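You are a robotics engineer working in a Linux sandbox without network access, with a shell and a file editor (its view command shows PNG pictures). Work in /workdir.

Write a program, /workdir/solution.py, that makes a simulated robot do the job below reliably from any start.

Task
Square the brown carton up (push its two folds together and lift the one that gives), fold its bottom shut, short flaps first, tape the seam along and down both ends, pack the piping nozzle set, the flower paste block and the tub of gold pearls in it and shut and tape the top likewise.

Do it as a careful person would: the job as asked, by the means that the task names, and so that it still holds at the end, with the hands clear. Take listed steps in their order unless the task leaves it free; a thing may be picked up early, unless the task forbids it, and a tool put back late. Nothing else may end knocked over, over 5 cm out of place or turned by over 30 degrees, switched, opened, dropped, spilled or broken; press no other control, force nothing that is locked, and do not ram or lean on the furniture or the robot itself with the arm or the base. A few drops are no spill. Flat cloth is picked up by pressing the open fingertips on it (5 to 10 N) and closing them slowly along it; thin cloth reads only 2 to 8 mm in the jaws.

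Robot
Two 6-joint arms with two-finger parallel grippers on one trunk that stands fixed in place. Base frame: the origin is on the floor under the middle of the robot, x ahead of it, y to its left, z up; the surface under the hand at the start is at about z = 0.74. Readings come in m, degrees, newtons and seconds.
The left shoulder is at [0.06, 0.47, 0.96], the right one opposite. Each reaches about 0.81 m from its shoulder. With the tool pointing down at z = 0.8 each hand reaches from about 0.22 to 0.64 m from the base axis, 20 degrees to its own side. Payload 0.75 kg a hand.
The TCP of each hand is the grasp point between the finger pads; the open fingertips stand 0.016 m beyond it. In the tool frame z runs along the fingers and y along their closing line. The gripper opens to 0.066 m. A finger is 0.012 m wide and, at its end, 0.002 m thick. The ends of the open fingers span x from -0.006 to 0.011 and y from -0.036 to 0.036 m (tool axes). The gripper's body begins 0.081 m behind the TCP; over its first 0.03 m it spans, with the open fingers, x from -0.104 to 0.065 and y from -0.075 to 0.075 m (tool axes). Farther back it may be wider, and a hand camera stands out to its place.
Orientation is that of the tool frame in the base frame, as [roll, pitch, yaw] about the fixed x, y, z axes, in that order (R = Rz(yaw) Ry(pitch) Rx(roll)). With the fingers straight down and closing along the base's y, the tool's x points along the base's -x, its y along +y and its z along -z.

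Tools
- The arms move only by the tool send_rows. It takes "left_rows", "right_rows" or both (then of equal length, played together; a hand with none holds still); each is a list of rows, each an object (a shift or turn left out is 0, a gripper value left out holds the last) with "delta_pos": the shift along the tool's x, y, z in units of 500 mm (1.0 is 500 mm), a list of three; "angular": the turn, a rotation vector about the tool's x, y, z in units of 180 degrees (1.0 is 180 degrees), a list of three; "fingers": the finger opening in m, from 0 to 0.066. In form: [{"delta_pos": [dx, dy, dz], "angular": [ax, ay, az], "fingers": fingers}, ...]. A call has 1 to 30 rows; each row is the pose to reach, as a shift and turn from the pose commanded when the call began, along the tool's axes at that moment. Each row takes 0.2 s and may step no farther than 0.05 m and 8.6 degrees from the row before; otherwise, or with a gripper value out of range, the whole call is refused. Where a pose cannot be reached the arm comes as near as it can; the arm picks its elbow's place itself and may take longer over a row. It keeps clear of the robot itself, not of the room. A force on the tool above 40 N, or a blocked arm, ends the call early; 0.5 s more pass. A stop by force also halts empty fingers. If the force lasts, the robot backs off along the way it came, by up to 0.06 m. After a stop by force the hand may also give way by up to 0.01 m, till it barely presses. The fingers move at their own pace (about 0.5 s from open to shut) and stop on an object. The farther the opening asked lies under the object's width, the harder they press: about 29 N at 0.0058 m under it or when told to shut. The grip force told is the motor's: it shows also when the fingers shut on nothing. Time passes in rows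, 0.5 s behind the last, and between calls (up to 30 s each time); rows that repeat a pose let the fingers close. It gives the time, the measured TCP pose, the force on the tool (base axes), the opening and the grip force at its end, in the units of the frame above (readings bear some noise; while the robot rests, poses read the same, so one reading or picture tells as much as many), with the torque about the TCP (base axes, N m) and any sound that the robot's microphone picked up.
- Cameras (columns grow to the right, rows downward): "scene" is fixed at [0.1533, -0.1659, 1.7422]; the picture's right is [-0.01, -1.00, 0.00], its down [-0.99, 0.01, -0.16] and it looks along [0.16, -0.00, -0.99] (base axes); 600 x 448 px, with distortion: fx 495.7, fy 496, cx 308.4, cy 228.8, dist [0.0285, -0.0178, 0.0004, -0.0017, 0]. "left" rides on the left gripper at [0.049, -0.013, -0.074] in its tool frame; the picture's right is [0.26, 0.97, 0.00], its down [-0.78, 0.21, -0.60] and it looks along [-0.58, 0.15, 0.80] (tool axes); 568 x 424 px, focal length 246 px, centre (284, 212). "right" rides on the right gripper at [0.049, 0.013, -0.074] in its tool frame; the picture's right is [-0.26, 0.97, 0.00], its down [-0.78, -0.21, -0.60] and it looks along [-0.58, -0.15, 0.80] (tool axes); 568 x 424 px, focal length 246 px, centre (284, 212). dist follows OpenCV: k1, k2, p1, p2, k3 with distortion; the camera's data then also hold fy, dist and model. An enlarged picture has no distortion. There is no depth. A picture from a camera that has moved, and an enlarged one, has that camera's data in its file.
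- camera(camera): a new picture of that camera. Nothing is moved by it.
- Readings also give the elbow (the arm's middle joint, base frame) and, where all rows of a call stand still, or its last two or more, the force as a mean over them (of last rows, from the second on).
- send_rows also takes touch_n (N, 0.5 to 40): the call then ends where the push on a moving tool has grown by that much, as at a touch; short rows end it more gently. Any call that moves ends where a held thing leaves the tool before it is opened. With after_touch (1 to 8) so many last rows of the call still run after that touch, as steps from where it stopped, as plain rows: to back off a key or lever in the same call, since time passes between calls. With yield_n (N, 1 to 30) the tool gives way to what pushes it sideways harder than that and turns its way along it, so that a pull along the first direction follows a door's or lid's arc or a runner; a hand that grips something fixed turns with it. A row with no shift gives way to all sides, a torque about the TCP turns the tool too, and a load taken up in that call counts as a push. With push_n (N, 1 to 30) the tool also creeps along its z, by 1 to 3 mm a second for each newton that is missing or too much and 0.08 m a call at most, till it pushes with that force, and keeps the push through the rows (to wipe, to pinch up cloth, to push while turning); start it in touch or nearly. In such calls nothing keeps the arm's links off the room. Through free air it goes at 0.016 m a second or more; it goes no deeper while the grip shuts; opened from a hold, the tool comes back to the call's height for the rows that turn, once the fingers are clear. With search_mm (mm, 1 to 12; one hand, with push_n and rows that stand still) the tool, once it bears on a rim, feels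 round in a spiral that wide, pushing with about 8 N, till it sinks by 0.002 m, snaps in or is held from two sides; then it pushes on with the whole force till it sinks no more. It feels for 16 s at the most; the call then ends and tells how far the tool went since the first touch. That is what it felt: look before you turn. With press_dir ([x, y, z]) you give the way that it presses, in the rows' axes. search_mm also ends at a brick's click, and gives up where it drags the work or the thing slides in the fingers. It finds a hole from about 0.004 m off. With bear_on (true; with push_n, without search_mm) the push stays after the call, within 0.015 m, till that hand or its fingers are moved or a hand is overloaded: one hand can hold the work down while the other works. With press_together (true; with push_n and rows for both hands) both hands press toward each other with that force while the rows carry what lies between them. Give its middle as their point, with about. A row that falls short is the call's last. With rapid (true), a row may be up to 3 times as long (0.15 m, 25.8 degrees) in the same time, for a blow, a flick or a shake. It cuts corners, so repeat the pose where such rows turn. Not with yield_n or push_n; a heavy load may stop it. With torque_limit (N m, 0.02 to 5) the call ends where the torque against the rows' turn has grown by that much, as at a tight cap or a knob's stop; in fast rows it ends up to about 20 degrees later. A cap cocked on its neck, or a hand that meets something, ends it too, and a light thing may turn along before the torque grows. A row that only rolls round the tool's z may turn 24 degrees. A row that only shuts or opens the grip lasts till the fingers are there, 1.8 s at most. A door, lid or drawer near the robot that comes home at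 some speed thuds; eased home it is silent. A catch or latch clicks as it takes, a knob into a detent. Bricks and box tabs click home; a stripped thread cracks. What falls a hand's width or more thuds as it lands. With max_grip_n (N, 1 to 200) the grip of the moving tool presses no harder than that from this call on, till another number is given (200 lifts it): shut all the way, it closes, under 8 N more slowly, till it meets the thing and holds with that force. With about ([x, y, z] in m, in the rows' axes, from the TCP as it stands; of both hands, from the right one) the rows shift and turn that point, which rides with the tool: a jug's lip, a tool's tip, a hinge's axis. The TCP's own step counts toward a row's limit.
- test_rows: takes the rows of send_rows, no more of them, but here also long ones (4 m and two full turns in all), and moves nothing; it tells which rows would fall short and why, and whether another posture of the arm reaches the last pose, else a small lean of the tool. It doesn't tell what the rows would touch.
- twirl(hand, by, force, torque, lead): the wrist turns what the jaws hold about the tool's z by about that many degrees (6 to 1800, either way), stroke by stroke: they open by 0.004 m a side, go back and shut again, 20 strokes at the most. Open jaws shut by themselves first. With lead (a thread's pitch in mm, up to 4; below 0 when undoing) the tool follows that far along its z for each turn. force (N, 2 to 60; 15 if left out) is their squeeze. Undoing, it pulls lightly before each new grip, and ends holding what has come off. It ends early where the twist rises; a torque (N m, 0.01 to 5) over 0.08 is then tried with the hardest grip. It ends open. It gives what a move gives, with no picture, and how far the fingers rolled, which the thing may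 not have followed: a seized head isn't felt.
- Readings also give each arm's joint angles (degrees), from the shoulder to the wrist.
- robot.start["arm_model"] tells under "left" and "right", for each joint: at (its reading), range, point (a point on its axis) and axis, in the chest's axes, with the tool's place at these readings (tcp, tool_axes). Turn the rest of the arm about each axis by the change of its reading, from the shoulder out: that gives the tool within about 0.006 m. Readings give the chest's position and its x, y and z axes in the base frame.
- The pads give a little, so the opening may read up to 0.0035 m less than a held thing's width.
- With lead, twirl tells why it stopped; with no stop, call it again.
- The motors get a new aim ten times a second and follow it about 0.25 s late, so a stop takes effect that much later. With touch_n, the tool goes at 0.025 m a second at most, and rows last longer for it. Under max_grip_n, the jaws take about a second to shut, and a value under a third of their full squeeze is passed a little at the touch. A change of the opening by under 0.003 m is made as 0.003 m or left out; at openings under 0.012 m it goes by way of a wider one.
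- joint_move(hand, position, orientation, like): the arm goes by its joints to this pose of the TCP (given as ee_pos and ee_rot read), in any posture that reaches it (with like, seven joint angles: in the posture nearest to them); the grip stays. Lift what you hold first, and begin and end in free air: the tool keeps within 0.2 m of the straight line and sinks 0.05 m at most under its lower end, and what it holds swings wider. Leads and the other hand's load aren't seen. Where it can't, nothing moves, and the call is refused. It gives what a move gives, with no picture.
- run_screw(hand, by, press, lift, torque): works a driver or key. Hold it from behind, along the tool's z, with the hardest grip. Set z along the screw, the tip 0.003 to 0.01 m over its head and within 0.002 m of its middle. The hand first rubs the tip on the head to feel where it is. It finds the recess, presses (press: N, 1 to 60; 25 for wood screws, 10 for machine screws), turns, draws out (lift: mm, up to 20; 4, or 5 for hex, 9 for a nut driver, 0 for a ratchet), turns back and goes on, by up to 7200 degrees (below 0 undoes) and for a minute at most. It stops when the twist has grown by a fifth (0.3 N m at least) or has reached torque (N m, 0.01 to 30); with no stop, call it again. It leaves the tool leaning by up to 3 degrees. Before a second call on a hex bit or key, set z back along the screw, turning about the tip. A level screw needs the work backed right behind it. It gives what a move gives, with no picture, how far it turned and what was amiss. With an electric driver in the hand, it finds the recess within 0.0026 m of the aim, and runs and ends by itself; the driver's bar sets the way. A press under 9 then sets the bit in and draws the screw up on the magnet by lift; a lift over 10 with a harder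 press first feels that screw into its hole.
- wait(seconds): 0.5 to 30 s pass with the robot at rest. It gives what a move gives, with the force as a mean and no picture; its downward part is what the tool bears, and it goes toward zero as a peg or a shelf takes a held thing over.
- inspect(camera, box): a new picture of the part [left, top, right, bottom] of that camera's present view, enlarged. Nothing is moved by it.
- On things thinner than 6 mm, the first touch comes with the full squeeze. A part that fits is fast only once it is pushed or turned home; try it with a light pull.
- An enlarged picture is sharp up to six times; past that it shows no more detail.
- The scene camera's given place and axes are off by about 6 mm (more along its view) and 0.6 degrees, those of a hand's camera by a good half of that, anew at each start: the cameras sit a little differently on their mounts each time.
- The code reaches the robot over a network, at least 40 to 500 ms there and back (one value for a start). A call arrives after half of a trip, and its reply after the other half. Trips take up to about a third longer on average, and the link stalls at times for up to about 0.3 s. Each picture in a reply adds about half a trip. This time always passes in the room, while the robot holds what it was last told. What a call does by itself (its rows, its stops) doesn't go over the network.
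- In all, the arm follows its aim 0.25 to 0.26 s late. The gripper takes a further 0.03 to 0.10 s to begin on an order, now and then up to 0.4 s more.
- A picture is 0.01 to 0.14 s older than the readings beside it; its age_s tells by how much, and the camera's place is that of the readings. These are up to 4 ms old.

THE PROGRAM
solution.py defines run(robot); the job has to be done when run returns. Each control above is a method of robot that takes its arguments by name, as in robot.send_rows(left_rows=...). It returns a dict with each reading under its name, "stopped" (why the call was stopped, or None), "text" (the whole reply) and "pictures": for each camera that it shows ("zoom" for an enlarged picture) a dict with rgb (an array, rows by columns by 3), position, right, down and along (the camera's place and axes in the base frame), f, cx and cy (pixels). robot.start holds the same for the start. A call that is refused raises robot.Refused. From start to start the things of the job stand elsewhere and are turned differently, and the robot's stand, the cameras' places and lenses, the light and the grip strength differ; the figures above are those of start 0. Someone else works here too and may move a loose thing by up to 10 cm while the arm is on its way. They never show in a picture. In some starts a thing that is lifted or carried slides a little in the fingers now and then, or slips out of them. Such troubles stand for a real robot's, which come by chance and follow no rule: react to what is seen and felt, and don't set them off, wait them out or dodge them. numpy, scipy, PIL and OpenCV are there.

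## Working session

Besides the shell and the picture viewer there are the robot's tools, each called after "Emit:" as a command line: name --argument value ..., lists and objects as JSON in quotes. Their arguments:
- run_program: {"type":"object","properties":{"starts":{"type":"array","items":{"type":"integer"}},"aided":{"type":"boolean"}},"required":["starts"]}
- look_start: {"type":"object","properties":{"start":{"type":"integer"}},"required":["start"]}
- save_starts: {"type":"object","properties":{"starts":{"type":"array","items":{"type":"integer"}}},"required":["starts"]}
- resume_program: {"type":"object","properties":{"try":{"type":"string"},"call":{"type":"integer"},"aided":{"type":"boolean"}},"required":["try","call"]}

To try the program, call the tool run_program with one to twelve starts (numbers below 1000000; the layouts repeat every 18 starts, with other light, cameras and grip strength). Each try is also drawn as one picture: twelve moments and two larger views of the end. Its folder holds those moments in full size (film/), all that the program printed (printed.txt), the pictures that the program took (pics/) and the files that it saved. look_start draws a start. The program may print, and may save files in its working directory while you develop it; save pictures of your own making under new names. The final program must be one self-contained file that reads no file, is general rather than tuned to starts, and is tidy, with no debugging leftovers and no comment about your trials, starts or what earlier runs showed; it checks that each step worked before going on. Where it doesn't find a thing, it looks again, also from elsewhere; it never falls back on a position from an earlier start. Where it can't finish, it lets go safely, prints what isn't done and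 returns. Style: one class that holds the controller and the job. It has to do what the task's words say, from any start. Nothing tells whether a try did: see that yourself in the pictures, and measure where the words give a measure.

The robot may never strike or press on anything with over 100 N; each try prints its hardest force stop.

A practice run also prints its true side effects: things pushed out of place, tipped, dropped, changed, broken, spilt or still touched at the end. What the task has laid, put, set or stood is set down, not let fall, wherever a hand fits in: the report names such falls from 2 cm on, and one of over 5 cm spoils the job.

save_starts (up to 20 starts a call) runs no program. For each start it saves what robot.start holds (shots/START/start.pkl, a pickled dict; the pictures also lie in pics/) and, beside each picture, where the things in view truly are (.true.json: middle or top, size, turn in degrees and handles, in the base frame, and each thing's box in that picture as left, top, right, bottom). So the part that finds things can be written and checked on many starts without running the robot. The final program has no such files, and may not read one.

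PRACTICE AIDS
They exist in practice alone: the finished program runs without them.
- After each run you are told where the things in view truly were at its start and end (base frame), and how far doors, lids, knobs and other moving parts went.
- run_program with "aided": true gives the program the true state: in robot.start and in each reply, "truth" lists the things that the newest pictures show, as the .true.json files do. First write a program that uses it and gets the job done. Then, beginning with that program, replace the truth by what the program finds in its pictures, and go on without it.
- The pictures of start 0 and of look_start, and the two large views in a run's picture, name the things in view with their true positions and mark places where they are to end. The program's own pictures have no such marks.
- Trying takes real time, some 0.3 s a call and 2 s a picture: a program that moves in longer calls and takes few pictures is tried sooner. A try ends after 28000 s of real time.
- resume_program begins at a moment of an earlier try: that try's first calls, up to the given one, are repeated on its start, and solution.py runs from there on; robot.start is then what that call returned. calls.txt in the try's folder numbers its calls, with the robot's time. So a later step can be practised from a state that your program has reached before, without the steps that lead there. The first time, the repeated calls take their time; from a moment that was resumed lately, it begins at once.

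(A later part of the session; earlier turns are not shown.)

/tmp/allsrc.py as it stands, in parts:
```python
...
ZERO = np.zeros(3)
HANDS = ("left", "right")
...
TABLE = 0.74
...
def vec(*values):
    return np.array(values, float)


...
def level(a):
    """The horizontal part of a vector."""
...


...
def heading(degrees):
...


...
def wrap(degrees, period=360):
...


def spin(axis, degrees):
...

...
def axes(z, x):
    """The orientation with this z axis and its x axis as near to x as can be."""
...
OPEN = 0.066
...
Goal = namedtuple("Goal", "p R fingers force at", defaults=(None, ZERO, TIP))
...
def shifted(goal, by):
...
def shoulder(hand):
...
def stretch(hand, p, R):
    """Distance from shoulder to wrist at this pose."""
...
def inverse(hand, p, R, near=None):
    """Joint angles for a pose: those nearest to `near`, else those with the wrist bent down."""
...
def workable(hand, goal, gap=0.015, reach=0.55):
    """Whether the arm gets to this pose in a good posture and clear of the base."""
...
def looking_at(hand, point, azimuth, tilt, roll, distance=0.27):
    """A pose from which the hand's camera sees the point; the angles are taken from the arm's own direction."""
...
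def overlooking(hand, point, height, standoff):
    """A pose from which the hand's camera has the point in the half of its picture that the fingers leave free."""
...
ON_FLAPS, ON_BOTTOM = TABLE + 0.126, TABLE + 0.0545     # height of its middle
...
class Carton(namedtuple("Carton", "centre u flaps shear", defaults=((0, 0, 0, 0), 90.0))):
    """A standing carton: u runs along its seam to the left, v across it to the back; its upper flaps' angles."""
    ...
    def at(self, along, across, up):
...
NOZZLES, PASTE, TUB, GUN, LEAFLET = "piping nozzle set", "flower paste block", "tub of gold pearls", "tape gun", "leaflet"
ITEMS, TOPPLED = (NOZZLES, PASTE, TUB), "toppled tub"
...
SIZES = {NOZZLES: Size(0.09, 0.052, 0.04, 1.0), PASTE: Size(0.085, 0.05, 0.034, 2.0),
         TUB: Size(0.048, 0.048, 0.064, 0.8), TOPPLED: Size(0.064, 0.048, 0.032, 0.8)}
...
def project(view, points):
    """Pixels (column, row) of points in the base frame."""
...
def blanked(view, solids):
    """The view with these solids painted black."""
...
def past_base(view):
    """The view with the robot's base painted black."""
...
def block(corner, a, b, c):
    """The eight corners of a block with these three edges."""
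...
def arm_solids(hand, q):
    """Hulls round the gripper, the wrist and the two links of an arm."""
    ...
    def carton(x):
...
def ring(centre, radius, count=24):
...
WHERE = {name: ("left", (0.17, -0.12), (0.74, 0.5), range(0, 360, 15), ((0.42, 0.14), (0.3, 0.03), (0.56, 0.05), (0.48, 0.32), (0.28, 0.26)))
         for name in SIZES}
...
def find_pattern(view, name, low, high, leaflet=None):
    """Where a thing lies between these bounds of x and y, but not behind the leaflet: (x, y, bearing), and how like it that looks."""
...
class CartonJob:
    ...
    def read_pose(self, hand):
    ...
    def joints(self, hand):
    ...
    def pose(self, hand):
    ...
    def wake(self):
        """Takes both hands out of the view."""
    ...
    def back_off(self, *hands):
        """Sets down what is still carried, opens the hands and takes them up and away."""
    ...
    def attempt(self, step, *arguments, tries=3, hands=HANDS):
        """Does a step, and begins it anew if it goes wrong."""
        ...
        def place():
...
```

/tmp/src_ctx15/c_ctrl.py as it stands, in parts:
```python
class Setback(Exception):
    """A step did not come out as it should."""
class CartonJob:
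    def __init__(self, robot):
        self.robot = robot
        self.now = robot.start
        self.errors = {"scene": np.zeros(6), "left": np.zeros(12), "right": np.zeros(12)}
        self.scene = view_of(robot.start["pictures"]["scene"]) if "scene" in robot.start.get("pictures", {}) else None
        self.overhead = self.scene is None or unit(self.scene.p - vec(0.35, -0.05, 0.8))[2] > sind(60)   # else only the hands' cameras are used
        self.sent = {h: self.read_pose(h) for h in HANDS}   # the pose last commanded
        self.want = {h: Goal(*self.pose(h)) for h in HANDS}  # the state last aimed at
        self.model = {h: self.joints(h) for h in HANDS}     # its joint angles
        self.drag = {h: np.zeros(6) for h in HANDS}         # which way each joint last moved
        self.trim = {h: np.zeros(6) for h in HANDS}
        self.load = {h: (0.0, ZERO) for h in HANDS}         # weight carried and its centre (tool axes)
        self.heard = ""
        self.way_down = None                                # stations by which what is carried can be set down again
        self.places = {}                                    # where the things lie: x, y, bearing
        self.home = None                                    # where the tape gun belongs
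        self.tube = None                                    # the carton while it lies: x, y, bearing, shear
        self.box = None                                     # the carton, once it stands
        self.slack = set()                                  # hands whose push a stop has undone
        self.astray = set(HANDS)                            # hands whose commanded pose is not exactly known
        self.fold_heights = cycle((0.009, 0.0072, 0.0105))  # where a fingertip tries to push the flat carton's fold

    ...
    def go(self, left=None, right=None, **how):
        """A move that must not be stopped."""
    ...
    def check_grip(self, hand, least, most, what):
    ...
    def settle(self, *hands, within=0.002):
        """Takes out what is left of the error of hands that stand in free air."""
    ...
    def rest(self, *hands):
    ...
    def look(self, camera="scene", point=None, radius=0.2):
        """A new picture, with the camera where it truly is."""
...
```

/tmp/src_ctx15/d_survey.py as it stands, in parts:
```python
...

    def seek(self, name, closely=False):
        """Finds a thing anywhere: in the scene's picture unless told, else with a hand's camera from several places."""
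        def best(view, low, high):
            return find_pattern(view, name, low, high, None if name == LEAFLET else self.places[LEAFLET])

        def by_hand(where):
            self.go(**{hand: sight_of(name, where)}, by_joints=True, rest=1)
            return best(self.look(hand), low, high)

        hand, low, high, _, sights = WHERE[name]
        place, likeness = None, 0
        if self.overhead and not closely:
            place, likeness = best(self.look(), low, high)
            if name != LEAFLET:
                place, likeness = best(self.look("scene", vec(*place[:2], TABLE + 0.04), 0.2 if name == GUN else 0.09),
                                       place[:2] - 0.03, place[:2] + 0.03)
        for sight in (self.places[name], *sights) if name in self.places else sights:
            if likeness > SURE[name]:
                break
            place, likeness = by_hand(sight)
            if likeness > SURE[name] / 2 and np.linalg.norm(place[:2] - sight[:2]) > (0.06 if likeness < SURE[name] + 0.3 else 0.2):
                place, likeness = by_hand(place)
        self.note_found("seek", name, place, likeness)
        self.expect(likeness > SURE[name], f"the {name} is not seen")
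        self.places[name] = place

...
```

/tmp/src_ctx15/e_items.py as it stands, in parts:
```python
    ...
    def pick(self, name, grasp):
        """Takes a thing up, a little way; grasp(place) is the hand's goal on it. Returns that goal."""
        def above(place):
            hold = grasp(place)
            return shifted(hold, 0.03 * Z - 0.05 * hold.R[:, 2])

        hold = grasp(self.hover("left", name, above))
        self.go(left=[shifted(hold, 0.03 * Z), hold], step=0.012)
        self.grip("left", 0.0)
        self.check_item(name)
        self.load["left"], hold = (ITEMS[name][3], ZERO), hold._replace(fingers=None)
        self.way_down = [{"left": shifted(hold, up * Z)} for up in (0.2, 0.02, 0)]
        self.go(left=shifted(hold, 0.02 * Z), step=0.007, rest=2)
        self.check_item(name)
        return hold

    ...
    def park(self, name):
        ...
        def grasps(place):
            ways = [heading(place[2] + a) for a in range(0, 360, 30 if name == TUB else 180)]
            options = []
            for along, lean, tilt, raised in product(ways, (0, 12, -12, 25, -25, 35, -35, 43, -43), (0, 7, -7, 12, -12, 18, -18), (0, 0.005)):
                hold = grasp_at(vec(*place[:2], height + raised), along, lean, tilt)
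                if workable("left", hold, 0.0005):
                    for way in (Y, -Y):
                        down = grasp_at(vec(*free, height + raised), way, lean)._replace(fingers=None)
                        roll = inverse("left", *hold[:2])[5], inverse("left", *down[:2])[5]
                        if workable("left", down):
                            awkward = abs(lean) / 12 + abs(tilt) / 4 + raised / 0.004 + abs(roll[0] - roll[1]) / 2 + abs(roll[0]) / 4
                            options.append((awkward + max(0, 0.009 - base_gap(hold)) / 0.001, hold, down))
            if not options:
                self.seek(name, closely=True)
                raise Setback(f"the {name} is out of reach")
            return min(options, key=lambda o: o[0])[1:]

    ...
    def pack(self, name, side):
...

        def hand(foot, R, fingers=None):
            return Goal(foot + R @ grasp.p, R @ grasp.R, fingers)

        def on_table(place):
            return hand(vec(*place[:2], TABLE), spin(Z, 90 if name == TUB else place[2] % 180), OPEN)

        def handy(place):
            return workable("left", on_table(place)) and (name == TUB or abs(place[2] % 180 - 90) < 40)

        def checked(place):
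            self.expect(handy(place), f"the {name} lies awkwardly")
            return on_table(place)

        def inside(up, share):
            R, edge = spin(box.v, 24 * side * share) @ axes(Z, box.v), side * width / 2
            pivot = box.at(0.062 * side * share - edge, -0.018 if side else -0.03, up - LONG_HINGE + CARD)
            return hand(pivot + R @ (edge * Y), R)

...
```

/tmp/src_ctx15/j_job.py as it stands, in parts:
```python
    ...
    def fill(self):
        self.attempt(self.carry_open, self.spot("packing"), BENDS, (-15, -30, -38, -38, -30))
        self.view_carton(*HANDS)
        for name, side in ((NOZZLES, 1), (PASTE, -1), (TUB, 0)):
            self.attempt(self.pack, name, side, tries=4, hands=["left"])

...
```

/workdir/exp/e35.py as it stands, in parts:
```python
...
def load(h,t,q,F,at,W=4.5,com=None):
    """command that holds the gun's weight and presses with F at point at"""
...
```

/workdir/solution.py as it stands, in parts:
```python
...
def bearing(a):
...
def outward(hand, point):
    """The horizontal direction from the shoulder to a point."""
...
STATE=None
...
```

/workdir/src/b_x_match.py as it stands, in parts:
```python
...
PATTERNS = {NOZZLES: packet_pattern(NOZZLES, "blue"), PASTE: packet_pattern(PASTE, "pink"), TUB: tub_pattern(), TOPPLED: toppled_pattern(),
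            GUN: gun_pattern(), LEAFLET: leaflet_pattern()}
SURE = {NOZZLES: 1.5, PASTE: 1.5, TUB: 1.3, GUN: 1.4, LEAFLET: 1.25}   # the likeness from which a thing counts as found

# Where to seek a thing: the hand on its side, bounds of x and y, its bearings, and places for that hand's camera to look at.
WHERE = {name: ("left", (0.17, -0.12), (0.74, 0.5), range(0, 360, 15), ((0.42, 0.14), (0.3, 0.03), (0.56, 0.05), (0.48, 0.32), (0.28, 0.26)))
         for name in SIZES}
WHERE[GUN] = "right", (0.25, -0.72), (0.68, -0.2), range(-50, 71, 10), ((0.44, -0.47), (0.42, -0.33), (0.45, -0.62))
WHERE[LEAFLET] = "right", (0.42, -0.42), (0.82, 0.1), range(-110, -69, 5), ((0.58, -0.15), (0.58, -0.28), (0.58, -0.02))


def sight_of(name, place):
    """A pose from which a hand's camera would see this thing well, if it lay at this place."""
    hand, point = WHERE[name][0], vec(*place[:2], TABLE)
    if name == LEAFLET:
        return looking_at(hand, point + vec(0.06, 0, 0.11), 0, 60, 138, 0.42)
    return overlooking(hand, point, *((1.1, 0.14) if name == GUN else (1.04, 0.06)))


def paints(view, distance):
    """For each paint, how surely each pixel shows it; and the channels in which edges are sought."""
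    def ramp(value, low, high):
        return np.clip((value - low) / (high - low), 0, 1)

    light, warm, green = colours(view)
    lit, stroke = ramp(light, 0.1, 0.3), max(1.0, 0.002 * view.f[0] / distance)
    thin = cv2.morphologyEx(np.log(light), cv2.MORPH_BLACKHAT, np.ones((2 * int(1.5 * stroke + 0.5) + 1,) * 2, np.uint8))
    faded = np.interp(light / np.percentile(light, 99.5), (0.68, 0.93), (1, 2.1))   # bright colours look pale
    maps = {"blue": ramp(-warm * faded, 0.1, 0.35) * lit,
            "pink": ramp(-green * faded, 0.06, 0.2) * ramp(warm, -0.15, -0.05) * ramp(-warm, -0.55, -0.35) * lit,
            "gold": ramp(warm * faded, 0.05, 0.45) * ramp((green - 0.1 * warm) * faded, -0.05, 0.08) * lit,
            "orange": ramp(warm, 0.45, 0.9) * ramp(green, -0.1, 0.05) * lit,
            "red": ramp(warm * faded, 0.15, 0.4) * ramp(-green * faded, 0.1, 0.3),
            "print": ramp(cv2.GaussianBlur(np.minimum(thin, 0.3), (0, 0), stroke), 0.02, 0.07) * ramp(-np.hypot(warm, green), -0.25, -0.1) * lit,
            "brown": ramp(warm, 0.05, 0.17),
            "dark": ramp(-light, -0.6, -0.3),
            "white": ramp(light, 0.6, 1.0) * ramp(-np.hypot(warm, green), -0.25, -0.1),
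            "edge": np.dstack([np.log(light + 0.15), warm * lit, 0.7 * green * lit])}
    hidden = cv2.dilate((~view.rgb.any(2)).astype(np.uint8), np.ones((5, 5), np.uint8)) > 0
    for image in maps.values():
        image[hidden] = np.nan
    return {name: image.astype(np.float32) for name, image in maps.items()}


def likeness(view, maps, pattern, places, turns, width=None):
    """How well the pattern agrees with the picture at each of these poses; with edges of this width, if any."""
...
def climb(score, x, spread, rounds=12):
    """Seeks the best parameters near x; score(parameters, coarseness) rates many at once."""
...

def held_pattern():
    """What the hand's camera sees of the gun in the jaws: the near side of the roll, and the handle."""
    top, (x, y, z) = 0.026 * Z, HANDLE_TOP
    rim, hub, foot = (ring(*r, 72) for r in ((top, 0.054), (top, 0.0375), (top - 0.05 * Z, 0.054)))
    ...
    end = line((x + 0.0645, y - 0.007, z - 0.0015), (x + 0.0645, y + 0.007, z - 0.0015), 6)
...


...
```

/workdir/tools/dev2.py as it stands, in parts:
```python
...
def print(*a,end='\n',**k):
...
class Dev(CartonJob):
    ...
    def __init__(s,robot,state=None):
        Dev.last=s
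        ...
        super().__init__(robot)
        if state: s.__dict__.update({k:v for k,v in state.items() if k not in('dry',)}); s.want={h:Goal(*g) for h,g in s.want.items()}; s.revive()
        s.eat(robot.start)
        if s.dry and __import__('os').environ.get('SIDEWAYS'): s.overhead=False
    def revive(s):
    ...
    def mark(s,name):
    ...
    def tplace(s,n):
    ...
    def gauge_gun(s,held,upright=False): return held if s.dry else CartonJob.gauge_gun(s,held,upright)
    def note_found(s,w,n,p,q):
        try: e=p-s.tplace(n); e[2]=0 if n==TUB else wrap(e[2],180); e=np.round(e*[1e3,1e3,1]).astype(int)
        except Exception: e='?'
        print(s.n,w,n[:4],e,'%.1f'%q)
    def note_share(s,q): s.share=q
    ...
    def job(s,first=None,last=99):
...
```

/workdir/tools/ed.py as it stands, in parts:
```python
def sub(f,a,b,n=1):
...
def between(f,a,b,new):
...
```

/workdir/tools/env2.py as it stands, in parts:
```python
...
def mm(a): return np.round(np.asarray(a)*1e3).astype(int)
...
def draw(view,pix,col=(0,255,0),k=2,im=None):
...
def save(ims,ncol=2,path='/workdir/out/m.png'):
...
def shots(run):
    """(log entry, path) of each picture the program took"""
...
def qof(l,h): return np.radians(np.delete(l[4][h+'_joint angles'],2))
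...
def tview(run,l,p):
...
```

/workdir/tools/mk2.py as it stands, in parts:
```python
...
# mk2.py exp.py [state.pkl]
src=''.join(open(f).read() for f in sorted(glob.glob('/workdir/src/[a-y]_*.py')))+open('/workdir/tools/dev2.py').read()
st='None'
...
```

```bash
cd /workdir && cat > tools/falsechk.py <<'E'
import warnings; warnings.simplefilter('ignore')
exec(open('/workdir/tools/env2.py').read())
from multiprocessing import Pool
D=[]
for run in ('072_start101','072_start108','072_start201','072_start200','072_start25','072_start17'):
    S=shots(run); T={}
    leaf=pickle.load(open(sorted(glob.glob(f'/workdir/runs/{run}/state_*.pkl'))[0],'rb'))['places'][LEAFLET] if glob.glob(f'/workdir/runs/{run}/state_*.pkl') else None
    n=0
    for l,p in S:
        for t in l[3] or []: T[t['name']]=t
        if leaf is None and 'carton leaflet' in T:
            t=T['carton leaflet']; leaf=np.r_[(vec(*t['centre'])-0.0965*heading(t['yaw']+90))[:2],t['yaw']]
        c=l[2]['camera']
        if l[1]=='camera' and c!='right' and (30<l[0]<100 or 360<l[0]<490) and TUB in T and (c=='left' or run[-3:] not in('101','108')):
            D.append((run,l,p,vec(*T[TUB]['centre']),leaf))
D=D[::int(sys.argv[1])]
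def one(d):
    run,l,p,c,leaf=d; v=tview(run,l,p)
    if l[2]['camera']=='scene': v=blanked(past_base(v),[s for h in HANDS for s in arm_solids(h,qof(l,h))])
    v=blanked(v,[block(c-vec(.04,.04,.035),.08*X,.08*Y,.075*Z)]); o=[]
    for k in (TUB,TOPPLED):
        x,q=find_pattern(v,k,*WHERE[TUB][1:3],leaf); o+=[round(float(q),2),tuple(mm(x[:2]).tolist())]
    return [run[9:]+l[2]['camera'][0]+str(l[0])]+o
with Pool(2) as P: Q=P.map(one,D)
print(len(Q),np.percentile([q[1] for q in Q],[50,75,90]),np.percentile([q[3] for q in Q],[50,75,90]))
print(*sorted(Q,key=lambda q:-q[1])[:6],sep='\n'); print(); print(*sorted(Q,key=lambda q:-q[3])[:6],sep='\n')
E
time python3 tools/falsechk.py 2
```

```text
46 [0.47   0.9175 1.28  ] [0.44   0.6775 0.96  ]
['101l393', 1.73, (414, -121), 1.15, (371, -60)]
['101l60', 1.65, (211, 391), 0.91, (197, 348)]
['101l481', 1.52, (412, -119), 1.03, (380, -138)]
['101l468', 1.47, (413, -119), 1.06, (283, 170)]
['17s476', 1.34, (434, -86), 0.88, (294, -41)]
['25l385', 1.22, (460, 21), 1.07, (450, -24)]

['101l393', 1.73, (414, -121), 1.15, (371, -60)]
['25l385', 1.22, (460, 21), 1.07, (450, -24)]
['101l468', 1.47, (413, -119), 1.06, (283, 170)]
['101l481', 1.52, (412, -119), 1.03, (380, -138)]
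['101l439', 1.15, (322, 177), 0.96, (444, 84)]
['101l455', 1.1, (324, 179), 0.96, (444, 85)]
real	1m1.017s
user	1m32.722s
sys	0m22.411s
```

```bash
cd /workdir && python3 - <<'E'
exec(open('/workdir/tools/env2.py').read())
run='072_start101'
S={l[0]:(l,p) for l,p in shots(run)}
ims=[]
for n,pl in ((393,(414,-121)),(60,(211,391))):
    v=tview(run,*S[n]); ims.append(draw(v,project(v,ring(vec(pl[0]/1e3,pl[1]/1e3,TABLE+.064),.0235)[:,0]),k=1))
    print([(t['name'],t['centre']) for t in S[n][0][3] if 'centre' in t and 'carton ' not in t['name']])
save(ims,2)
E
```

```text
[('brown carton', [0.277, 0.0, 0.792]), ('piping nozzle set', [0.429, 0.345, 0.76]), ('flower paste block', [0.518, 0.347, 0.757]), ('tub of gold pearls', [0.509, 0.25, 0.772]), ('red tape gun', [0.425, -0.507, 0.769])]
[('brown carton', [0.32, -0.1, 0.742]), ('piping nozzle set', [0.239, 0.066, 0.76]), ('flower paste block', [0.518, 0.347, 0.757]), ('tub of gold pearls', [0.445, 0.105, 0.772]), ('red tape gun', [0.345, -0.495, 0.769])]<string>:45: DeprecationWarning: Pickle, copy, and deepcopy support will be removed from itertools in Python 3.14.
```

View /workdir/out/m.png

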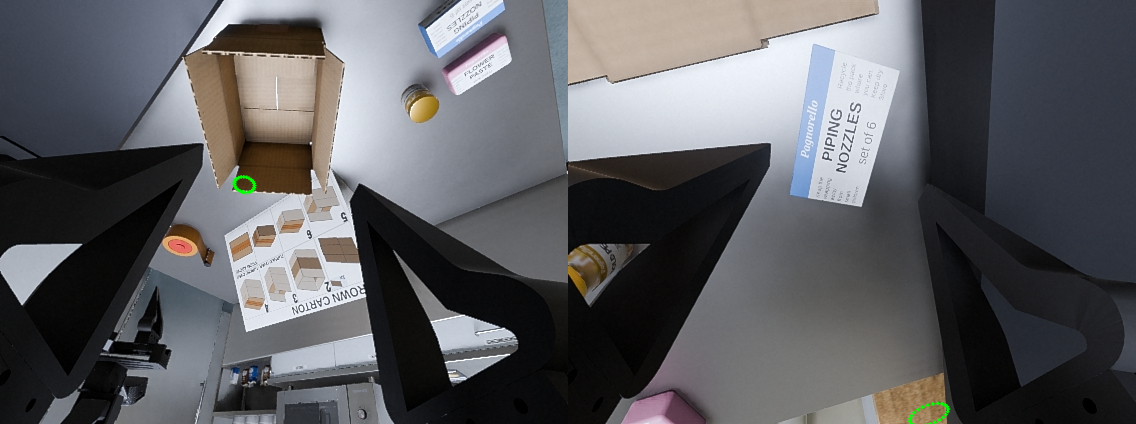

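```bash
cd /workdir && sed -n '/^def block(/,/^def /p;/^def blanked(/,/^def /p;/^def sample(/,/^def /p;/^def project(/,/^def /p' src/b_vision.py; grep -n "ITEMS\|find_pattern" src/*.py tools/dev2.py tools/dry2.py
```

```text
def project(view, points):
    """Pixels (column, row) of points in the base frame."""
    local = (np.asarray(points) - view.p) @ view.R
    depth = np.maximum(local[..., 2], 0.01)
    x, y = local[..., 0] / depth, local[..., 1] / depth
    k1, k2, p1, p2, k3 = view.dist
    r = np.minimum(x * x + y * y, 2.5)
    gain = 1 + r * (k1 + r * (k2 + r * k3))
    bent = np.stack([x * gain + 2 * p1 * x * y + p2 * (r + 2 * x * x), y * gain + p1 * (r + 2 * y * y) + 2 * p2 * x * y], -1)
    return bent * view.f + view.centre - 0.5


def sample(image, pixels):
def sample(image, pixels):
    """Image values at pixels (n, m, 2); nan outside the picture."""
    pixels = np.asarray(pixels, np.float32)
    return cv2.remap(image, pixels[..., 0], pixels[..., 1], cv2.INTER_LINEAR,
                     borderMode=cv2.BORDER_CONSTANT, borderValue=(np.nan,) * 4)


def silhouette(view, solids, grow=1):
def blanked(view, solids):
    """The view with these solids painted black."""
    return view._replace(rgb=view.rgb * (1 - silhouette(view, solids))[..., None])


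def past_base(view):
def block(corner, a, b, c):
    """The eight corners of a block with these three edges."""
    return corner + CUBE @ np.array([a, b, c])


def arm_solids(hand, q):
src/b_things.py:97:ITEMS, TOPPLED = (NOZZLES, PASTE, TUB), "toppled tub"
src/b_x_match.py:153:def find_pattern(view, name, low, high, leaflet=None):
src/d_survey.py:73:            return find_pattern(view, name, low, high, None if name == LEAFLET else self.places[LEAFLET])
src/d_survey.py:102:            place, likeness = find_pattern(self.look(hand), name, before[:2] - 0.11, before[:2] + 0.11, self.places[LEAFLET])
src/e_items.py:5:        self.check_grip("left", ITEMS[name][1] - 0.007, ITEMS[name][1] + 0.005, f"the {name}")
src/e_items.py:17:        self.load["left"], hold = (ITEMS[name][3], ZERO), hold._replace(fingers=None)
src/e_items.py:50:        height, others = TABLE + ITEMS[name][2] - 0.002, [self.places[other][:2] for other in ITEMS if other != name]
src/e_items.py:64:        _, width, height, _ = ITEMS[name]
src/j_job.py:20:        for name in (LEAFLET, GUN, *ITEMS):
tools/dev2.py:91:        if s.dry: qs=iter((1.0,1.2,0.3,2.5,2.5,2.5) if not s.overhead else (2,2,2,2)); globals()['find_pattern']=lambda v,n,*a:(s.places.get(n,s.tplace(n)),next(qs))
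tools/dev2.py:96:        if s.dry: globals()['find_pattern']=lambda v,n,*a:(s.places[n],2.5)
```

```bash
cd /workdir && python3 - <<'E'
exec(open('/workdir/tools/ed.py').read())
between('b_x_match.py','def find_pattern(','def held_pattern','''def screened(camera, feet, leaflet, box):
    """Which of these places on the table lie behind the leaflet, or are hidden by the standing carton."""
    along, behind_it, _ = ((feet - vec(*leaflet[:2], TABLE)) @ spin(Z, leaflet[2])).T
    hidden = (np.abs(along) < 0.2) & (behind_it > -0.01)
    for share in np.linspace(0, 0.9, 25) if box else ():
        hidden |= (np.abs((feet + share * (camera - feet) - box.centre) @ np.c_[box.u, box.v, Z]) < (0.11, 0.08, 0.128)).all(1)
    return hidden


def find_pattern(view, kind, low, high, *screens):
    """Where a thing of this kind lies between these bounds of x and y, and how like it that looks."""
    maps, pattern = paints(view, view.p[2] - TABLE), PATTERNS[kind]
    grain = 0.012 if kind == LEAFLET else 0.006

    def feet(x):
        return np.c_[x[:, :2], np.full(len(x), TABLE)]

    def score(x, coarseness=None):
        turns = Rotation.from_rotvec(np.radians(x[:, 2:]) * Z).as_matrix()
        return likeness(view, maps, pattern, feet(x), turns, coarseness and 0.7 * grain * coarseness)

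    bearings = [0] if kind == TUB else WHERE[kind].bearings
    grid = np.array(list(product(np.arange(low[0], high[0], grain), np.arange(low[1], high[1], grain), bearings)))
    rough, found = score(grid), []
    if screens:
        rough[screened(view.p, feet(grid), *screens)] = -9
    for _ in range(4):
        x = grid[rough.argmax()]
        found.append(Sighting(*climb(score, x, vec(0.7 * grain, 0.7 * grain, 5)), kind))
        rough[(np.abs(grid - x) < (2.5 * grain, 2.5 * grain, 25)).all(1)] = -9
    return max(found, key=lambda sighting: sighting.likeness)


''')
between('b_x_match.py','# Where to seek','def paints','''# Where to seek a thing: the hand on its side, bounds of x and y, its bearings, and places for that hand's camera to look at.
Where = namedtuple("Where", "hand low high bearings sights")
LEFT_SIGHTS = (0.42, 0.14), (0.3, 0.03), (0.56, 0.05), (0.48, 0.32), (0.28, 0.26)
WHERE = {GUN: Where("right", (0.25, -0.72), (0.68, -0.2), range(-50, 71, 10), ((0.44, -0.47), (0.42, -0.33), (0.45, -0.62))),
         LEAFLET: Where("right", (0.42, -0.42), (0.82, 0.1), range(-110, -69, 5), ((0.58, -0.15), (0.58, -0.28), (0.58, -0.02))),
         **{kind: Where("left", (0.17, -0.12), (0.74, 0.5), range(0, 360, 15), LEFT_SIGHTS) for kind in SIZES}}


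class Sighting(namedtuple("Sighting", "place likeness kind")):
    """Where a picture shows a thing (x, y, bearing), how like it that looks, and which way up it is."""

    def near(self, place, distance, degrees):
        turned = 0 if self.kind == TUB else abs(wrap(self.place[2] - place[2], 180))
        return np.linalg.norm((self.place - place)[:2]) < distance and turned < degrees


def sight_of(name, place, anew=False):
    """A pose from which a hand's camera would see this thing well, if it lay at this place; anew, in another light."""
    hand, point = WHERE[name].hand, vec(*place[:2], TABLE)
    if name == LEAFLET:
        return looking_at(hand, point + vec(0.06, 0, 0.11), 0, 60, 138, 0.42)
    if anew:
        return looking_at(hand, point, 0, 25, 135, 0.36 if name == GUN else 0.3)
    return overlooking(hand, point, *((1.1, 0.14) if name == GUN else (1.04, 0.06)))


''')
between('d_survey.py','    def seek(','XXXX','') if False else None
s=open('/workdir/src/d_survey.py').read()
s=s[:s.index('    def seek(')]+'''    def recognise(self, view, name, low, high):
        """The best sighting of a thing in a picture; the tub may have toppled, once it has been handled."""
        screens = () if name == LEAFLET else (self.places[LEAFLET], self.box)
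        kinds = (TUB, TOPPLED) if name == TUB and name in self.handled else (name,)
        found = [find_pattern(view, kind, low, high, *screens) for kind in kinds]
        return max(found, key=lambda sighting: sighting.likeness - 0.2 * (sighting.kind == TOPPLED))

    def seek(self, name, closely=False):
        """Finds a thing anywhere: in the scene's picture unless told, else with a hand's camera from several places."""
        def by_hand(place, anew=False):
            self.go(**{hand: sight_of(name, place, anew)}, by_joints=True, rest=1)
            return self.recognise(self.look(hand), name, low, high)

        def sightings():
            if self.overhead and not closely:
                first = self.recognise(self.look(), name, low, high)
                xy, radius = first.place[:2], 0.2 if name == GUN else 0.09
                yield first if name == LEAFLET else self.recognise(
                    self.look("scene", vec(*xy, TABLE + 0.04), radius), name, xy - 0.03, xy + 0.03)
            for sight in (self.places[name], *sights) if name in self.places else sights:
                first = by_hand(sight)
                if first.likeness > SURE[name] + 0.2 and np.linalg.norm(first.place[:2] - sight[:2]) < 0.2:
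                    yield first
                elif first.likeness > SURE[name] / 3:
                    second = by_hand(first.place, anew=True)
                    yield second
                    if second.near(first.place, 0.025, 12):
                        yield second._replace(likeness=0.7 * (first.likeness + second.likeness))

        hand, low, high, _, sights = WHERE[name]
        for found in sightings():
            self.note_found("seek", name, found)
            if found.likeness > SURE[name]:
                self.places[name], self.kinds[name] = found.place, found.kind
                return
        raise Setback(f"the {name} is not seen")

    def hover(self, hand, name, above):
        """Takes the hand over a thing, where above(place) is its goal, till its camera shows the thing there."""
        for _ in range(4):
            before, kind = self.places[name], self.kinds[name]
            self.go(**{hand: above(before)}, by_joints=True, rest=1)
            self.settle(hand)
            found = self.recognise(self.look(hand), name, before[:2] - 0.11, before[:2] + 0.11)
            self.note_found("hover", name, found)
            if found.likeness > SURE[name] or found.likeness > SURE[name] / 2 and found.kind == kind and found.near(before, 0.012, 6):
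                self.places[name], self.kinds[name] = found.place, found.kind
                if found.kind == kind and found.near(before, 0.02, 15):
                    return found.place
            else:
                self.go(**{hand: shifted(self.want[hand], 0.08 * Z)})
                self.rest(hand)
                self.seek(name)
                if self.kinds[name] == kind and np.linalg.norm((self.places[name] - before)[:2]) < 0.008:
                    self.go(**{hand: above(self.places[name])}, by_joints=True, rest=1)
                    return self.places[name]
        raise Setback(f"the {name} does not stay in its place")
'''
open('/workdir/src/d_survey.py','w').write(s)
sub('c_ctrl.py','''        self.home = None ''','''        self.kinds = {}                                     # and which way up
        self.handled = set()                                # those that have been gripped
        self.home = None ''')
sub('e_items.py','''        self.check_grip("left", ITEMS[name][1] - 0.007, ITEMS[name][1] + 0.005, f"the {name}")''','''        self.check_grip("left", SIZES[name].width - 0.007, SIZES[name].width + 0.005, f"the {name}")

    def grip_height(self, name):
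        return SIZES[self.kinds[name]].height - 0.002''')
sub('e_items.py','''        self.go(left=[shifted(hold, 0.03 * Z), hold], step=0.012)
''','''        self.handled.add(name)
        self.go(left=[shifted(hold, 0.03 * Z), hold], step=0.012)
''')
sub('e_items.py','(ITEMS[name][3], ZERO)','(SIZES[name].weight, ZERO)')
sub('e_items.py','''            ways = [heading(place[2] + a) for a in range(0, 360, 30 if name == TUB else 180)]
            options = []
''','''            ways = [heading(place[2] + a) for a in range(0, 360, 30 if self.kinds[name] == TUB else 180)]
            height, options = TABLE + self.grip_height(name), []
''')
sub('e_items.py','''        height, others = TABLE + ITEMS[name][2] - 0.002, [self.places[other][:2] for other in ITEMS if other != name]
''','''        others = [self.places[other][:2] for other in ITEMS if other != name]
''')
sub('e_items.py','''        _, width, height, _ = ITEMS[name]
        grasp = Goal(vec(-0.012 * abs(side), 0, height - 0.002), axes(-Z, X) @ spin(Y, -22))

        def hand(foot, R, fingers=None):
            return Goal(foot + R @ grasp.p, R @ grasp.R, fingers)

        def on_table(place):
            return hand(vec(*place[:2], TABLE), spin(Z, 90 if name == TUB else place[2] % 180), OPEN)

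        def handy(place):
            return workable("left", on_table(place)) and (name == TUB or abs(place[2] % 180 - 90) < 40)
''','''        def hand(foot, R, fingers=None):
            return Goal(foot + R @ vec(-0.012 * abs(side), 0, self.grip_height(name)), R @ axes(-Z, X) @ spin(Y, -22), fingers)

        def length_bearing(place):
            return 90 if self.kinds[name] == TUB else place[2] % 180

        def on_table(place):
            return hand(vec(*place[:2], TABLE), spin(Z, length_bearing(place)), OPEN)

        def handy(place):
            return workable("left", on_table(place)) and abs(length_bearing(place) - 90) < 40
''')
sub('e_items.py','side * width / 2','side * SIZES[name].width / 2')
sub('e_items.py','''-0.018 if side else -0.03,''','''-0.03 if self.kinds[name] == TUB else -0.018,''')
s=open('/workdir/tools/dev2.py').read()
s=s.replace("lambda v,n,*a:(s.places.get(n,s.tplace(n)),next(qs))","lambda v,n,*a:Sighting(s.places.get(n,s.tplace(TUB if n==TOPPLED else n)),0 if n==TOPPLED else next(qs),n)")
s=s.replace("lambda v,n,*a:(s.places[n],2.5)","lambda v,k,*a:Sighting(s.places[n],2.5*(k==s.kinds[n]),k)")
s=s.replace("""    def note_found(s,w,n,p,q):
""","""    def note_found(s,w,n,f):
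        p,q,k=f
""").replace("print(s.n,w,n[:4],e,'%.1f'%q)","print(s.n,w,n[:4]+'*'*(k==TOPPLED),e,'%.1f'%q)")
s=s.replace("s.revive()\n        s.eat","s.revive(); s.kinds={**{n:n for n in s.places},**s.kinds}; s.handled|=set(ITEMS)\n        s.eat")
open('/workdir/tools/dev2.py','w').write(s)
for f in ('tubchk','falsechk','patchk','pinkchk'):
    s=open(f'/workdir/tools/{f}.py').read(); s=s.replace('x,q=find_pattern','x,q,_=find_pattern').replace('*WHERE[TUB][1:3],leaf)','*WHERE[TUB][1:3],leaf,None)'); open(f'/workdir/tools/{f}.py','w').write(s)
E
cat src/e_items.py | sed -n 60,105p; cat tools/d.sh; python3 tools/mk2.py x/all.py && SIDEWAYS=1 tools/d.sh 0 12 13 8 && tools/d.sh 0 12
```

```text
        self.go(left=shifted(down, 0.02 * Z), step=0.02)
        self.go(left=shifted(down, -0.002 * Z), step=0.008)
        self.release(name)
        self.places[name] = np.r_[free, 90]
        self.go(left=shifted(down, 0.1 * Z))

    def pack(self, name, side):
        """Sets a thing down in the carton: in the middle (side 0), or towards one end, tilted to keep the gripper off that wall."""
        def hand(foot, R, fingers=None):
            return Goal(foot + R @ vec(-0.012 * abs(side), 0, self.grip_height(name)), R @ axes(-Z, X) @ spin(Y, -22), fingers)

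        def length_bearing(place):
            return 90 if self.kinds[name] == TUB else place[2] % 180

        def on_table(place):
            return hand(vec(*place[:2], TABLE), spin(Z, length_bearing(place)), OPEN)

        def handy(place):
            return workable("left", on_table(place)) and abs(length_bearing(place) - 90) < 40

        def checked(place):
            self.expect(handy(place), f"the {name} lies awkwardly")
            return on_table(place)

        def inside(up, share):
            R, edge = spin(box.v, 24 * side * share) @ axes(Z, box.v), side * SIZES[name].width / 2
            pivot = box.at(0.062 * side * share - edge, -0.03 if self.kinds[name] == TUB else -0.018, up - LONG_HINGE + CARD)
            return hand(pivot + R @ (edge * Y), R)

        if not handy(self.places[name]):
            self.park(name)
        box = self.view_carton("left")
        hold = self.pick(name, checked)
        self.go(left=shifted(hold, 0.2 * Z), step=0.02)
        self.confirm_carton()
        self.check_item(name)
        way_in = [shifted(inside(0.2, 0), 0.01 * box.v), inside(0.12, 0), inside(0.07, 0.1), inside(0.035, 0.65), inside(0.012, 1)]
        self.go(left=way_in[0], step=0.025, rest=1)
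        self.settle("left")
        self.go(left=way_in[1:], step=0.012, turn=4, rest=1)
        self.go(left=inside(-0.001, 1), step=0.005)
        self.release(name)
        self.go(left=way_in[::-1], step=0.018)
#!/bin/bash
for n in "$@"; do (python3 -W ignore /workdir/tools/dry2.py start $n 2>&1 >/dev/null | python3 -c "
import sys,re,ast
D={};rest=[]
for l in sys.stdin:
    m=re.match(r\">>> (\d+) \['(.*)'\] (.*)\",l)
    if not m: rest.append(l.strip()); continue
    for k,v in ast.literal_eval(m[3]).items():
        key=(m[2].split(':')[0],k); D.setdefault(key,[]).append((v,int(m[1])))
print('== $n:','; '.join(f'{f} {k} {min(v)[0]}@{min(v)[1]}' for (f,k),v in D.items() if not(k=='l table' and f=='square')),*rest[-3:])
") & 
(( $(jobs -r | wc -l) >= 2 )) && wait -n; done; wait
== 0: by_hand r LIMIT q6 -177@12; stand_up l plate 10@94; fold_short arms 15@411
== 12: by_hand r LIMIT q6 -175@12; by_hand l LIMIT q6 -174@14; pick l plate 9@32; grip l plate 9@33; stand_up l plate 10@95; fold_short arms 15@410
== 13: fold_short arms 14@405
== 8: by_hand r LIMIT q6 -179@12; pick l plate 6@31; grip l plate 6@32; stand_up l plate 10@94; fold_short arms 15@409
== 0: stand_up l plate 10@82; fold_short arms 15@329
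== 12: pick l plate 9@19; grip l plate 9@20; stand_up l plate 10@82; fold_short arms 15@327
```

```bash
cd /workdir && sed -i 's/looking_at(hand, point, 0, 25, 135, 0.36/looking_at(hand, point, 0, 25, 126, 0.36/' src/b_x_match.py && sed -i 's/self.attempt(self.pack, name, side, tries=4/self.attempt(self.pack, name, side, tries=5/' src/j_job.py && python3 tools/mk2.py x/all.py && SIDEWAYS=1 tools/d.sh 8 12; ls runs/072_start101/; sed -n '/MARK 4/,$p' runs/072_start101/out.txt | cut -c1-200 | head -40; sed -n 436,452p runs/072_start101/calls.txt | cut -c1-100; cat x/top.py; cat tools/mk2.py
```

```text
== 8: by_hand r LIMIT q6 -176@12; pick l plate 6@31; grip l plate 6@32; stand_up l plate 10@94; fold_short arms 15@409
== 12: by_hand r LIMIT q6 -172@12; pick l plate 9@31; grip l plate 9@32; stand_up l plate 10@94; fold_short arms 15@409
calls.txt
film
film.png
log.pkl
out.txt
pics
printed.txt
solution.py
state_1.pkl
state_1tube.pkl
state_2.pkl
state_2shut.pkl
state_3.pkl
state_4.pkl
MARK 4 379 t763
vh0.89 383 box [344   0] g89 err [1 2 2] 0.3 sh87/92 [0 0 0 0] s0.89 BB90 RB90
vh0.76 394 box [329  55] g48 err [-1 -1  2] -0.2 sh88/92 [-14   0 -14   0] s0.76 BT-14 FB90 FT-13 LB90
vh0.63 398 box [329  55] g48 err [-1 -1  2] -0.5 sh89/92 [-14   0 -14   0] s0.63 BT-14 FB90 FT-13 LB90
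400 hover pipi [-4  2  0] 2.6
vh0.66 414 box [328  54] g48 err [-3 -1  2] -0.5 sh89/92 [-14   0 -14   0] s0.66 BT-14 FB90 FT-13 LB90
416 hover flow [ -2 -21   2] 1.2
420 seek flow [-4  0  0] 2.7
423 hover flow [-4  0  1] 2.5
vh0.74 437 box [329  54] g48 err [-2 -2  2] -0.4 sh89/92 [-14   0 -14   0] s0.74 BT-14 FB90 FT-13 LB90
439 hover tub  [-4  1  0] 1.8
  STOP 443 row 6 (left hand): the held thing left the tool; the comman
pack: stopped in row 6 (left hand): the held thing left the tool
tie l vh0.68 453 box [328  54] g48 err [-3 -1  2] -0.4 sh90/92 [-14   0 -14   0] s0.68 BT-14 FB90 FT-13 LB90
455 hover tub  [-10  16   0] 1.3
458 hover tub  [-4 24  0] 1.2
pack: the tub of gold pearls is not in the jaws
vh0.69 469 box [330  54] g48 err [-1 -1  2] -0.7 sh89/92 [-14   0 -14   0] s0.69 BT-14 FB90 FT-13 LB90
471 hover tub  [-3 25  0] 1.2
pack: the tub of gold pearls is not in the jaws
vh0.88 482 box [330  55] g48 err [-1 -1  2] -0.2 sh88/92 [-14   0 -14   0] s0.88 BT-14 FB90 FT-13 LB90
484 hover tub  [-3 25  0] 1.2
pack: the tub of gold pearls is not in the jaws
FAIL Setback('the tub of gold pearls is not in the jaws') ['pick:1270', 'check_item:1259', 'check_grip:1042', 'expect:2191', 'expect:1039']
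436 900.2 s camera
437 904.0 s send_rows
438 909.5 s send_rows
439 909.5 s camera
440 911.9 s send_rows
441 913.5 s send_rows
442 915.1 s send_rows
443 917.4 s send_rows
444 918.1 s send_rows
445 919.5 s send_rows
446 920.5 s send_rows
447 921.9 s send_rows
448 922.7 s joint_move
449 925.9 s send_rows
450 929.1 s send_rows
451 932.7 s send_rows
452 932.8 s camera
def run(robot):
    b=Dev(robot,STATE); b.box=b.box._replace(flaps=(-13,0,-13,0))
    b.attempt(b.carry_open, b.spot("top"), (HOLD_BACK, HOLD_FRONT), (-15, 0, 8, 0))
    fl=b.fold_long
    def f():
        b.mark('long'); fl()
    b.fold_long=f
    mk=b.mark
    def m(n):
        del b.fold_long, b.mark; mk(n); b.fold_long=f; b.mark=m
    b.mark=m
    b.shut(); b.mark('shut')
import sys,base64,glob
# mk2.py exp.py [state.pkl]
src=''.join(open(f).read() for f in sorted(glob.glob('/workdir/src/[a-y]_*.py')))+open('/workdir/tools/dev2.py').read()
st='None'
if len(sys.argv)>2: st='pickle.loads(__import__("base64").b64decode(%r))'%base64.b64encode(open(sys.argv[2],'rb').read())
src+='\nSTATE='+st+'\n'+open(sys.argv[1]).read()
src+='''
_run=run
def run(robot):
    try: _run(robot)
    except Exception as e:
        if robot.__class__.__name__=='F': raise
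        import traceback; print('FAIL',repr(e)[:150],[f'{f.name}:{f.lineno}' for f in traceback.extract_tb(e.__traceback__)[2:]][-5:]); builtins.print(_OUT[-1])
    finally:
        if Dev.last: Dev.last.dump()
'''
open('/workdir/solution.py','w').write(src)
```

```bash
cd /workdir && python3 - <<'E'
exec(open('/workdir/tools/env2.py').read())
for n,pls in ((LEAFLET,[(.58,-.15),(.58,-.28),(.58,-.02),(.48,-.2),(.5,-.05),(.66,-.1),(.7,-.2)]),(GUN,[(.3,-.3),(.44,-.47),(.6,-.6),(.3,-.65),(.6,-.25)]),(TUB,[(.2,0),(.42,.14),(.7,0),(.6,.4),(.25,.35)])):
  for a in (False,True):
    if n==LEAFLET and a: continue
    for p in pls:
        g=sight_of(n,vec(*p),a); h=WHERE[n].hand
        print(n[:4],a,p,np.degrees(inverse(h,g.p,g.R)).round().astype(int),mm(g.p),round(stretch(h,g.p,g.R),2))
E
```

```text
leaf False (0.58, -0.15) [  1   2 104  56  29 155] [ 571 -379 1077] 0.42
leaf False (0.58, -0.28) [-14  -6 113  60  32 149] [ 529 -492 1077] 0.38
leaf False (0.58, -0.02) [ 15  14  88  46  28 168] [ 607 -257 1077] 0.48
leaf False (0.48, -0.2) [-10 -15 122  63  38 143] [ 473 -430 1077] 0.34
leaf False (0.5, -0.05) [ 12   1 105  57  30 154] [ 536 -288 1077] 0.41
leaf False (0.66, -0.1) [  7  18  82  42  29 172] [ 652 -330 1077] 0.5
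leaf False (0.7, -0.2) [ -1  17  83  43  29 171] [ 660 -418 1077] 0.49
tape False (0.3, -0.3) [ 35 -45 119   0  96   0] [ 186 -381 1100] 0.36
tape False (0.44, -0.47) [  0 -29 110   0  89   0] [ 300 -470 1100] 0.39
tape False (0.6, -0.6) [-14   5  77   0  88   0] [ 464 -567 1100] 0.51
tape False (0.3, -0.65) [-37 -44 119   0  95   0] [ 188 -566 1100] 0.36
tape False (0.6, -0.25) [22 10 70  0 90  0] [ 470 -303 1100] 0.53
tape True (0.3, -0.3) [  -6  -19  133   22   49 -179] [ 360 -446  960] 0.29
tape True (0.44, -0.47) [ -31   -6  120   18   45 -167] [ 405 -623  960] 0.35
tape True (0.6, -0.6) [ -33   23   81   10   53 -150] [ 530 -741  960] 0.5
tape True (0.3, -0.65) [ -77  -18  132   22   48 -178] [ 180 -751  960] 0.3
tape True (0.6, -0.25) [   4   28   73    9   56 -148] [ 625 -405  960] 0.52
tub  False (0.2, 0) [73  7 86  0 77  0] [ 183   58 1040] 0.48
tub  False (0.42, 0.14) [43  7 86  0 77  0] [ 376  181 1040] 0.48
tub  False (0.7, 0) [36 20 67  0 83  0] [ 458  178 1040] 0.54
tub  False (0.6, 0.4) [ 7 18 70  0 82  0] [ 540  408 1040] 0.53
tub  False (0.25, 0.35) [ 32 -45 131   0  84   0] [ 199  382 1040] 0.31
tub  True (0.2, 0) [  56   14  104   12   39 -151] [307  60 915] 0.42
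tub  True (0.42, 0.14) [  25   14  104   12   39 -151] [481 247 915] 0.42
tub  True (0.7, 0) [  26   33   73    6   50 -139] [579 197 915] 0.52
tub  True (0.6, 0.4) [  -8   23   90    9   43 -147] [589 522 915] 0.47
tub  True (0.25, 0.35) [-14 -29 150  26  44 171] [291 466 915] 0.21
```

```bash
cd /workdir && grep -n "looking_at(" runs/062_start25/solution.py; grep -n "^SURVEY" -A3 src/b_w_calib.py; python3 - <<'E'
exec(open('/workdir/tools/env2.py').read())
for args in ((0,25,160),(0,25,180),(0,25,200),(0,25,90),(0,25,75)):
  print(args)
  for h,pls,d in (('right',[(.3,-.3),(.44,-.47),(.6,-.6),(.3,-.65),(.6,-.25)],.36),('left',[(.2,0),(.42,.14),(.7,0),(.6,.4),(.25,.35)],.3)):
    o=[]
    for p in pls:
        g=looking_at(h,vec(*p,TABLE),*args,d); cam=g.p+g.R@vec(.049,0,-.074); w=vec(*p,TABLE)-cam
        o.append(f"q6 {np.degrees(inverse(h,g.p,g.R))[5]:.0f} z{g.p[2]:.2f} el{np.degrees(np.arctan2(-w[2],np.hypot(*w[:2]))):.0f} az{wrap(bearing(w)-bearing(outward(h,vec(*p,0)))):.0f}")
    print('  ',h,' | '.join(o))
E
```

```text
186:def looking_at(hand, point, azimuth, tilt, roll, distance=0.27):
1120:                self.go(**{h: looking_at(h, middle, *angles)}, by_joints=True, rest=1)
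1148:            self.go(**{h: looking_at(h, point + 0.15 * Z, 0, 10, 0, 0.2)}, by_joints=True, rest=1)
1182:            self.go(**{hand: looking_at(hand, *sight)}, by_joints=True, rest=1)
9:SURVEY = [(-30, 65, 150), (-90, 25, -30), (60, 45, 150), (30, 25, -30)]
10-
11-
12-def true_view(view, camera, q, errors):
(0, 25, 160)
   right q6 173 z0.99 el71 az112 | q6 180 z0.99 el71 az112 | q6 -172 z0.99 el73 az98 | q6 174 z0.99 el71 az112 | q6 -172 z0.99 el73 az81
   left q6 -173 z0.94 el71 az-112 | q6 -173 z0.94 el71 az-112 | q6 -167 z0.94 el53 az-18 | q6 -171 z0.94 el71 az-112 | q6 167 z0.94 el71 az-112
(0, 25, 180)
   right q6 169 z1.00 el77 az149 | q6 172 z1.00 el77 az149 | q6 175 z1.00 el83 az115 | q6 169 z1.00 el77 az149 | q6 175 z1.00 el84 az71
   left q6 175 z0.94 el77 az-150 | q6 175 z0.94 el77 az-150 | q6 177 z0.94 el56 az-6 | q6 176 z0.94 el79 az-146 | q6 166 z0.94 el77 az-150
(0, 25, 200)
   right q6 164 z1.00 el78 az-154 | q6 163 z1.00 el78 az-154 | q6 162 z1.00 el84 az-121 | q6 164 z1.00 el78 az-154 | q6 162 z1.00 el85 az-70
   left q6 162 z0.94 el78 az153 | q6 162 z0.94 el78 az153 | q6 161 z0.94 el55 az7 | q6 162 z0.94 el79 az148 | q6 166 z0.94 el78 az153
(0, 25, 90)
   right q6 -170 z0.92 el43 az53 | q6 -152 z0.92 el43 az53 | q6 -126 z0.92 el43 az53 | q6 -159 z0.94 el47 az54 | q6 -123 z0.92 el43 az53
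   left q6 -123 z0.92 el48 az-53 | q6 -124 z0.92 el48 az-53 | q6 -105 z0.92 el40 az-31 | q6 -118 z0.92 el48 az-53 | q6 -174 z0.92 el49 az-54
(0, 25, 75)
   right q6 -163 z0.92 el40 az43 | q6 -141 z0.92 el40 az43 | q6 -112 z0.92 el40 az43 | q6 -151 z0.94 el44 az43 | q6 -109 z0.92 el40 az43
   left q6 -109 z0.92 el45 az-43 | q6 -109 z0.92 el45 az-43 | q6 -89 z0.92 el39 az-29 | q6 -103 z0.92 el45 az-43 | q6 -162 z0.94 el48 az-48
```

```bash
cd /workdir && python3 - <<'E'
exec(open('/workdir/tools/ed.py').read())
between('b_x_match.py','def sight_of(','def paints','''def sight_of(name, place, anew=False):
    """A pose from which a hand's camera would see this thing well, if it lay at this place; anew, from farther back, against glare."""
    hand, point = WHERE[name].hand, vec(*place[:2], TABLE)
    if name == LEAFLET:
        return looking_at(hand, point + vec(0.06, 0, 0.11), 0, 60, 142, 0.42)
    height, standoff = (1.1, 0.14) if name == GUN else (1.04, 0.06)
    return overlooking(hand, point, height, min(standoff + 0.2 * anew, np.linalg.norm(level(point - shoulder(hand))) - 0.16))


''')
exec(open('/workdir/tools/env2.py').read())
for roll in (130,138,146,155):
    print(roll,[round(np.degrees(inverse('right',*looking_at('right',vec(*p,TABLE)+vec(.06,0,.11),0,60,roll,.42)[:2]))[5]) for p in [(.58,-.15),(.58,-.28),(.58,-.02),(.48,-.2),(.5,-.05),(.66,-.1),(.7,-.2),(.7,0),(.8,0)]])
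E
grep -n "range" -A0 start0/*.json 2>/dev/null | head -0; python3 -c "
import pickle;d=pickle.load(open('/workdir/shots/0/start.pkl','rb'));print([j['range'] for j in d['arm_model']['right']['joints']] if 'joints' in d['arm_model']['right'] else d['arm_model']['right'].keys())"
```

```text
130 [153, 147, 166, 142, 152, 170, 169, -175, -170]
138 [155, 149, 168, 143, 154, 172, 171, -178, -173]
146 [157, 150, 169, 144, 156, 173, 172, -179, -175]
155 [159, 153, 170, 146, 158, 173, 172, 178, -179]
dict_keys(['at', 'range', 'point', 'axis', 'slides', 'tcp', 'tool_axes'])
```

```bash
cd /workdir && python3 - <<'E'
exec(open('/workdir/tools/env2.py').read())
L=[]
for k in range(18):
    import json
    for t in json.load(open(glob.glob(f'/workdir/shots/{k}/**/*scene*.true.json',recursive=True)[0])):
        if isinstance(t,dict) and t.get('name')=='carton leaflet': L.append((vec(*t['centre'])-0.0965*heading(t['yaw']+90))[:2])
print(mm(L).tolist())
for az in (0,-8,8,15):
    print(az,[round(np.degrees(inverse('right',*looking_at('right',vec(*p,TABLE)+vec(.06,0,.11),az,60,138,.42)[:2]))[5]) for p in [(.58,-.15),(.58,-.28),(.58,-.02),(.48,-.2),(.5,-.05),(.66,-.1),(.7,-.2),(.7,0),(.8,0)]])
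E
```

```text
[]
0 [155, 149, 168, 143, 154, 172, 171, -178, -173]
-8 [148, 142, 160, 136, 147, 162, 163, 166, 170]
8 [176, 167, -169, 159, 174, -165, -166, -152, -147]
15 [-135, -147, -125, -163, -137, -123, -124, -123, -120]
```

```bash
cd /workdir && sed -i 's/vec(0.06, 0, 0.11), 0, 60, 142, 0.42/vec(0.06, 0, 0.11), -8, 60, 138, 0.42/' src/b_x_match.py && python3 tools/mk2.py x/all.py && SIDEWAYS=1 tools/d.sh 8 12 0 13
cat > x/top2.py <<'E'
def run(robot):
    b=Dev(robot,STATE)
    b.box=Carton(vec(0.329,0.054,ON_BOTTOM),heading(138),(-14,0,-14,0))
    b.wake() if 0 else None
    b.sent={h:b.read_pose(h) for h in HANDS}; b.want={h:Goal(*b.pose(h)) for h in HANDS}; b.model={h:b.joints(h) for h in HANDS}; b.astray=set(HANDS)
    b.back_off('left')
    b.attempt(b.pack,TUB,0,tries=4,hands=['left']); b.stage=5; b.mark('')
    b.job(5); b.rest(*HANDS)
E
python3 tools/mk2.py x/top2.py runs/072_start101/state_4.pkl
```

```text
== 8: pick l plate 6@29; grip l plate 6@30; stand_up l plate 10@92; fold_short arms 15@407
== 12: pick l plate 9@29; grip l plate 9@30; stand_up l plate 10@92; fold_short arms 15@407
== 0: stand_up l plate 10@93; fold_short arms 15@410
== 13: fold_short arms 14@404
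```

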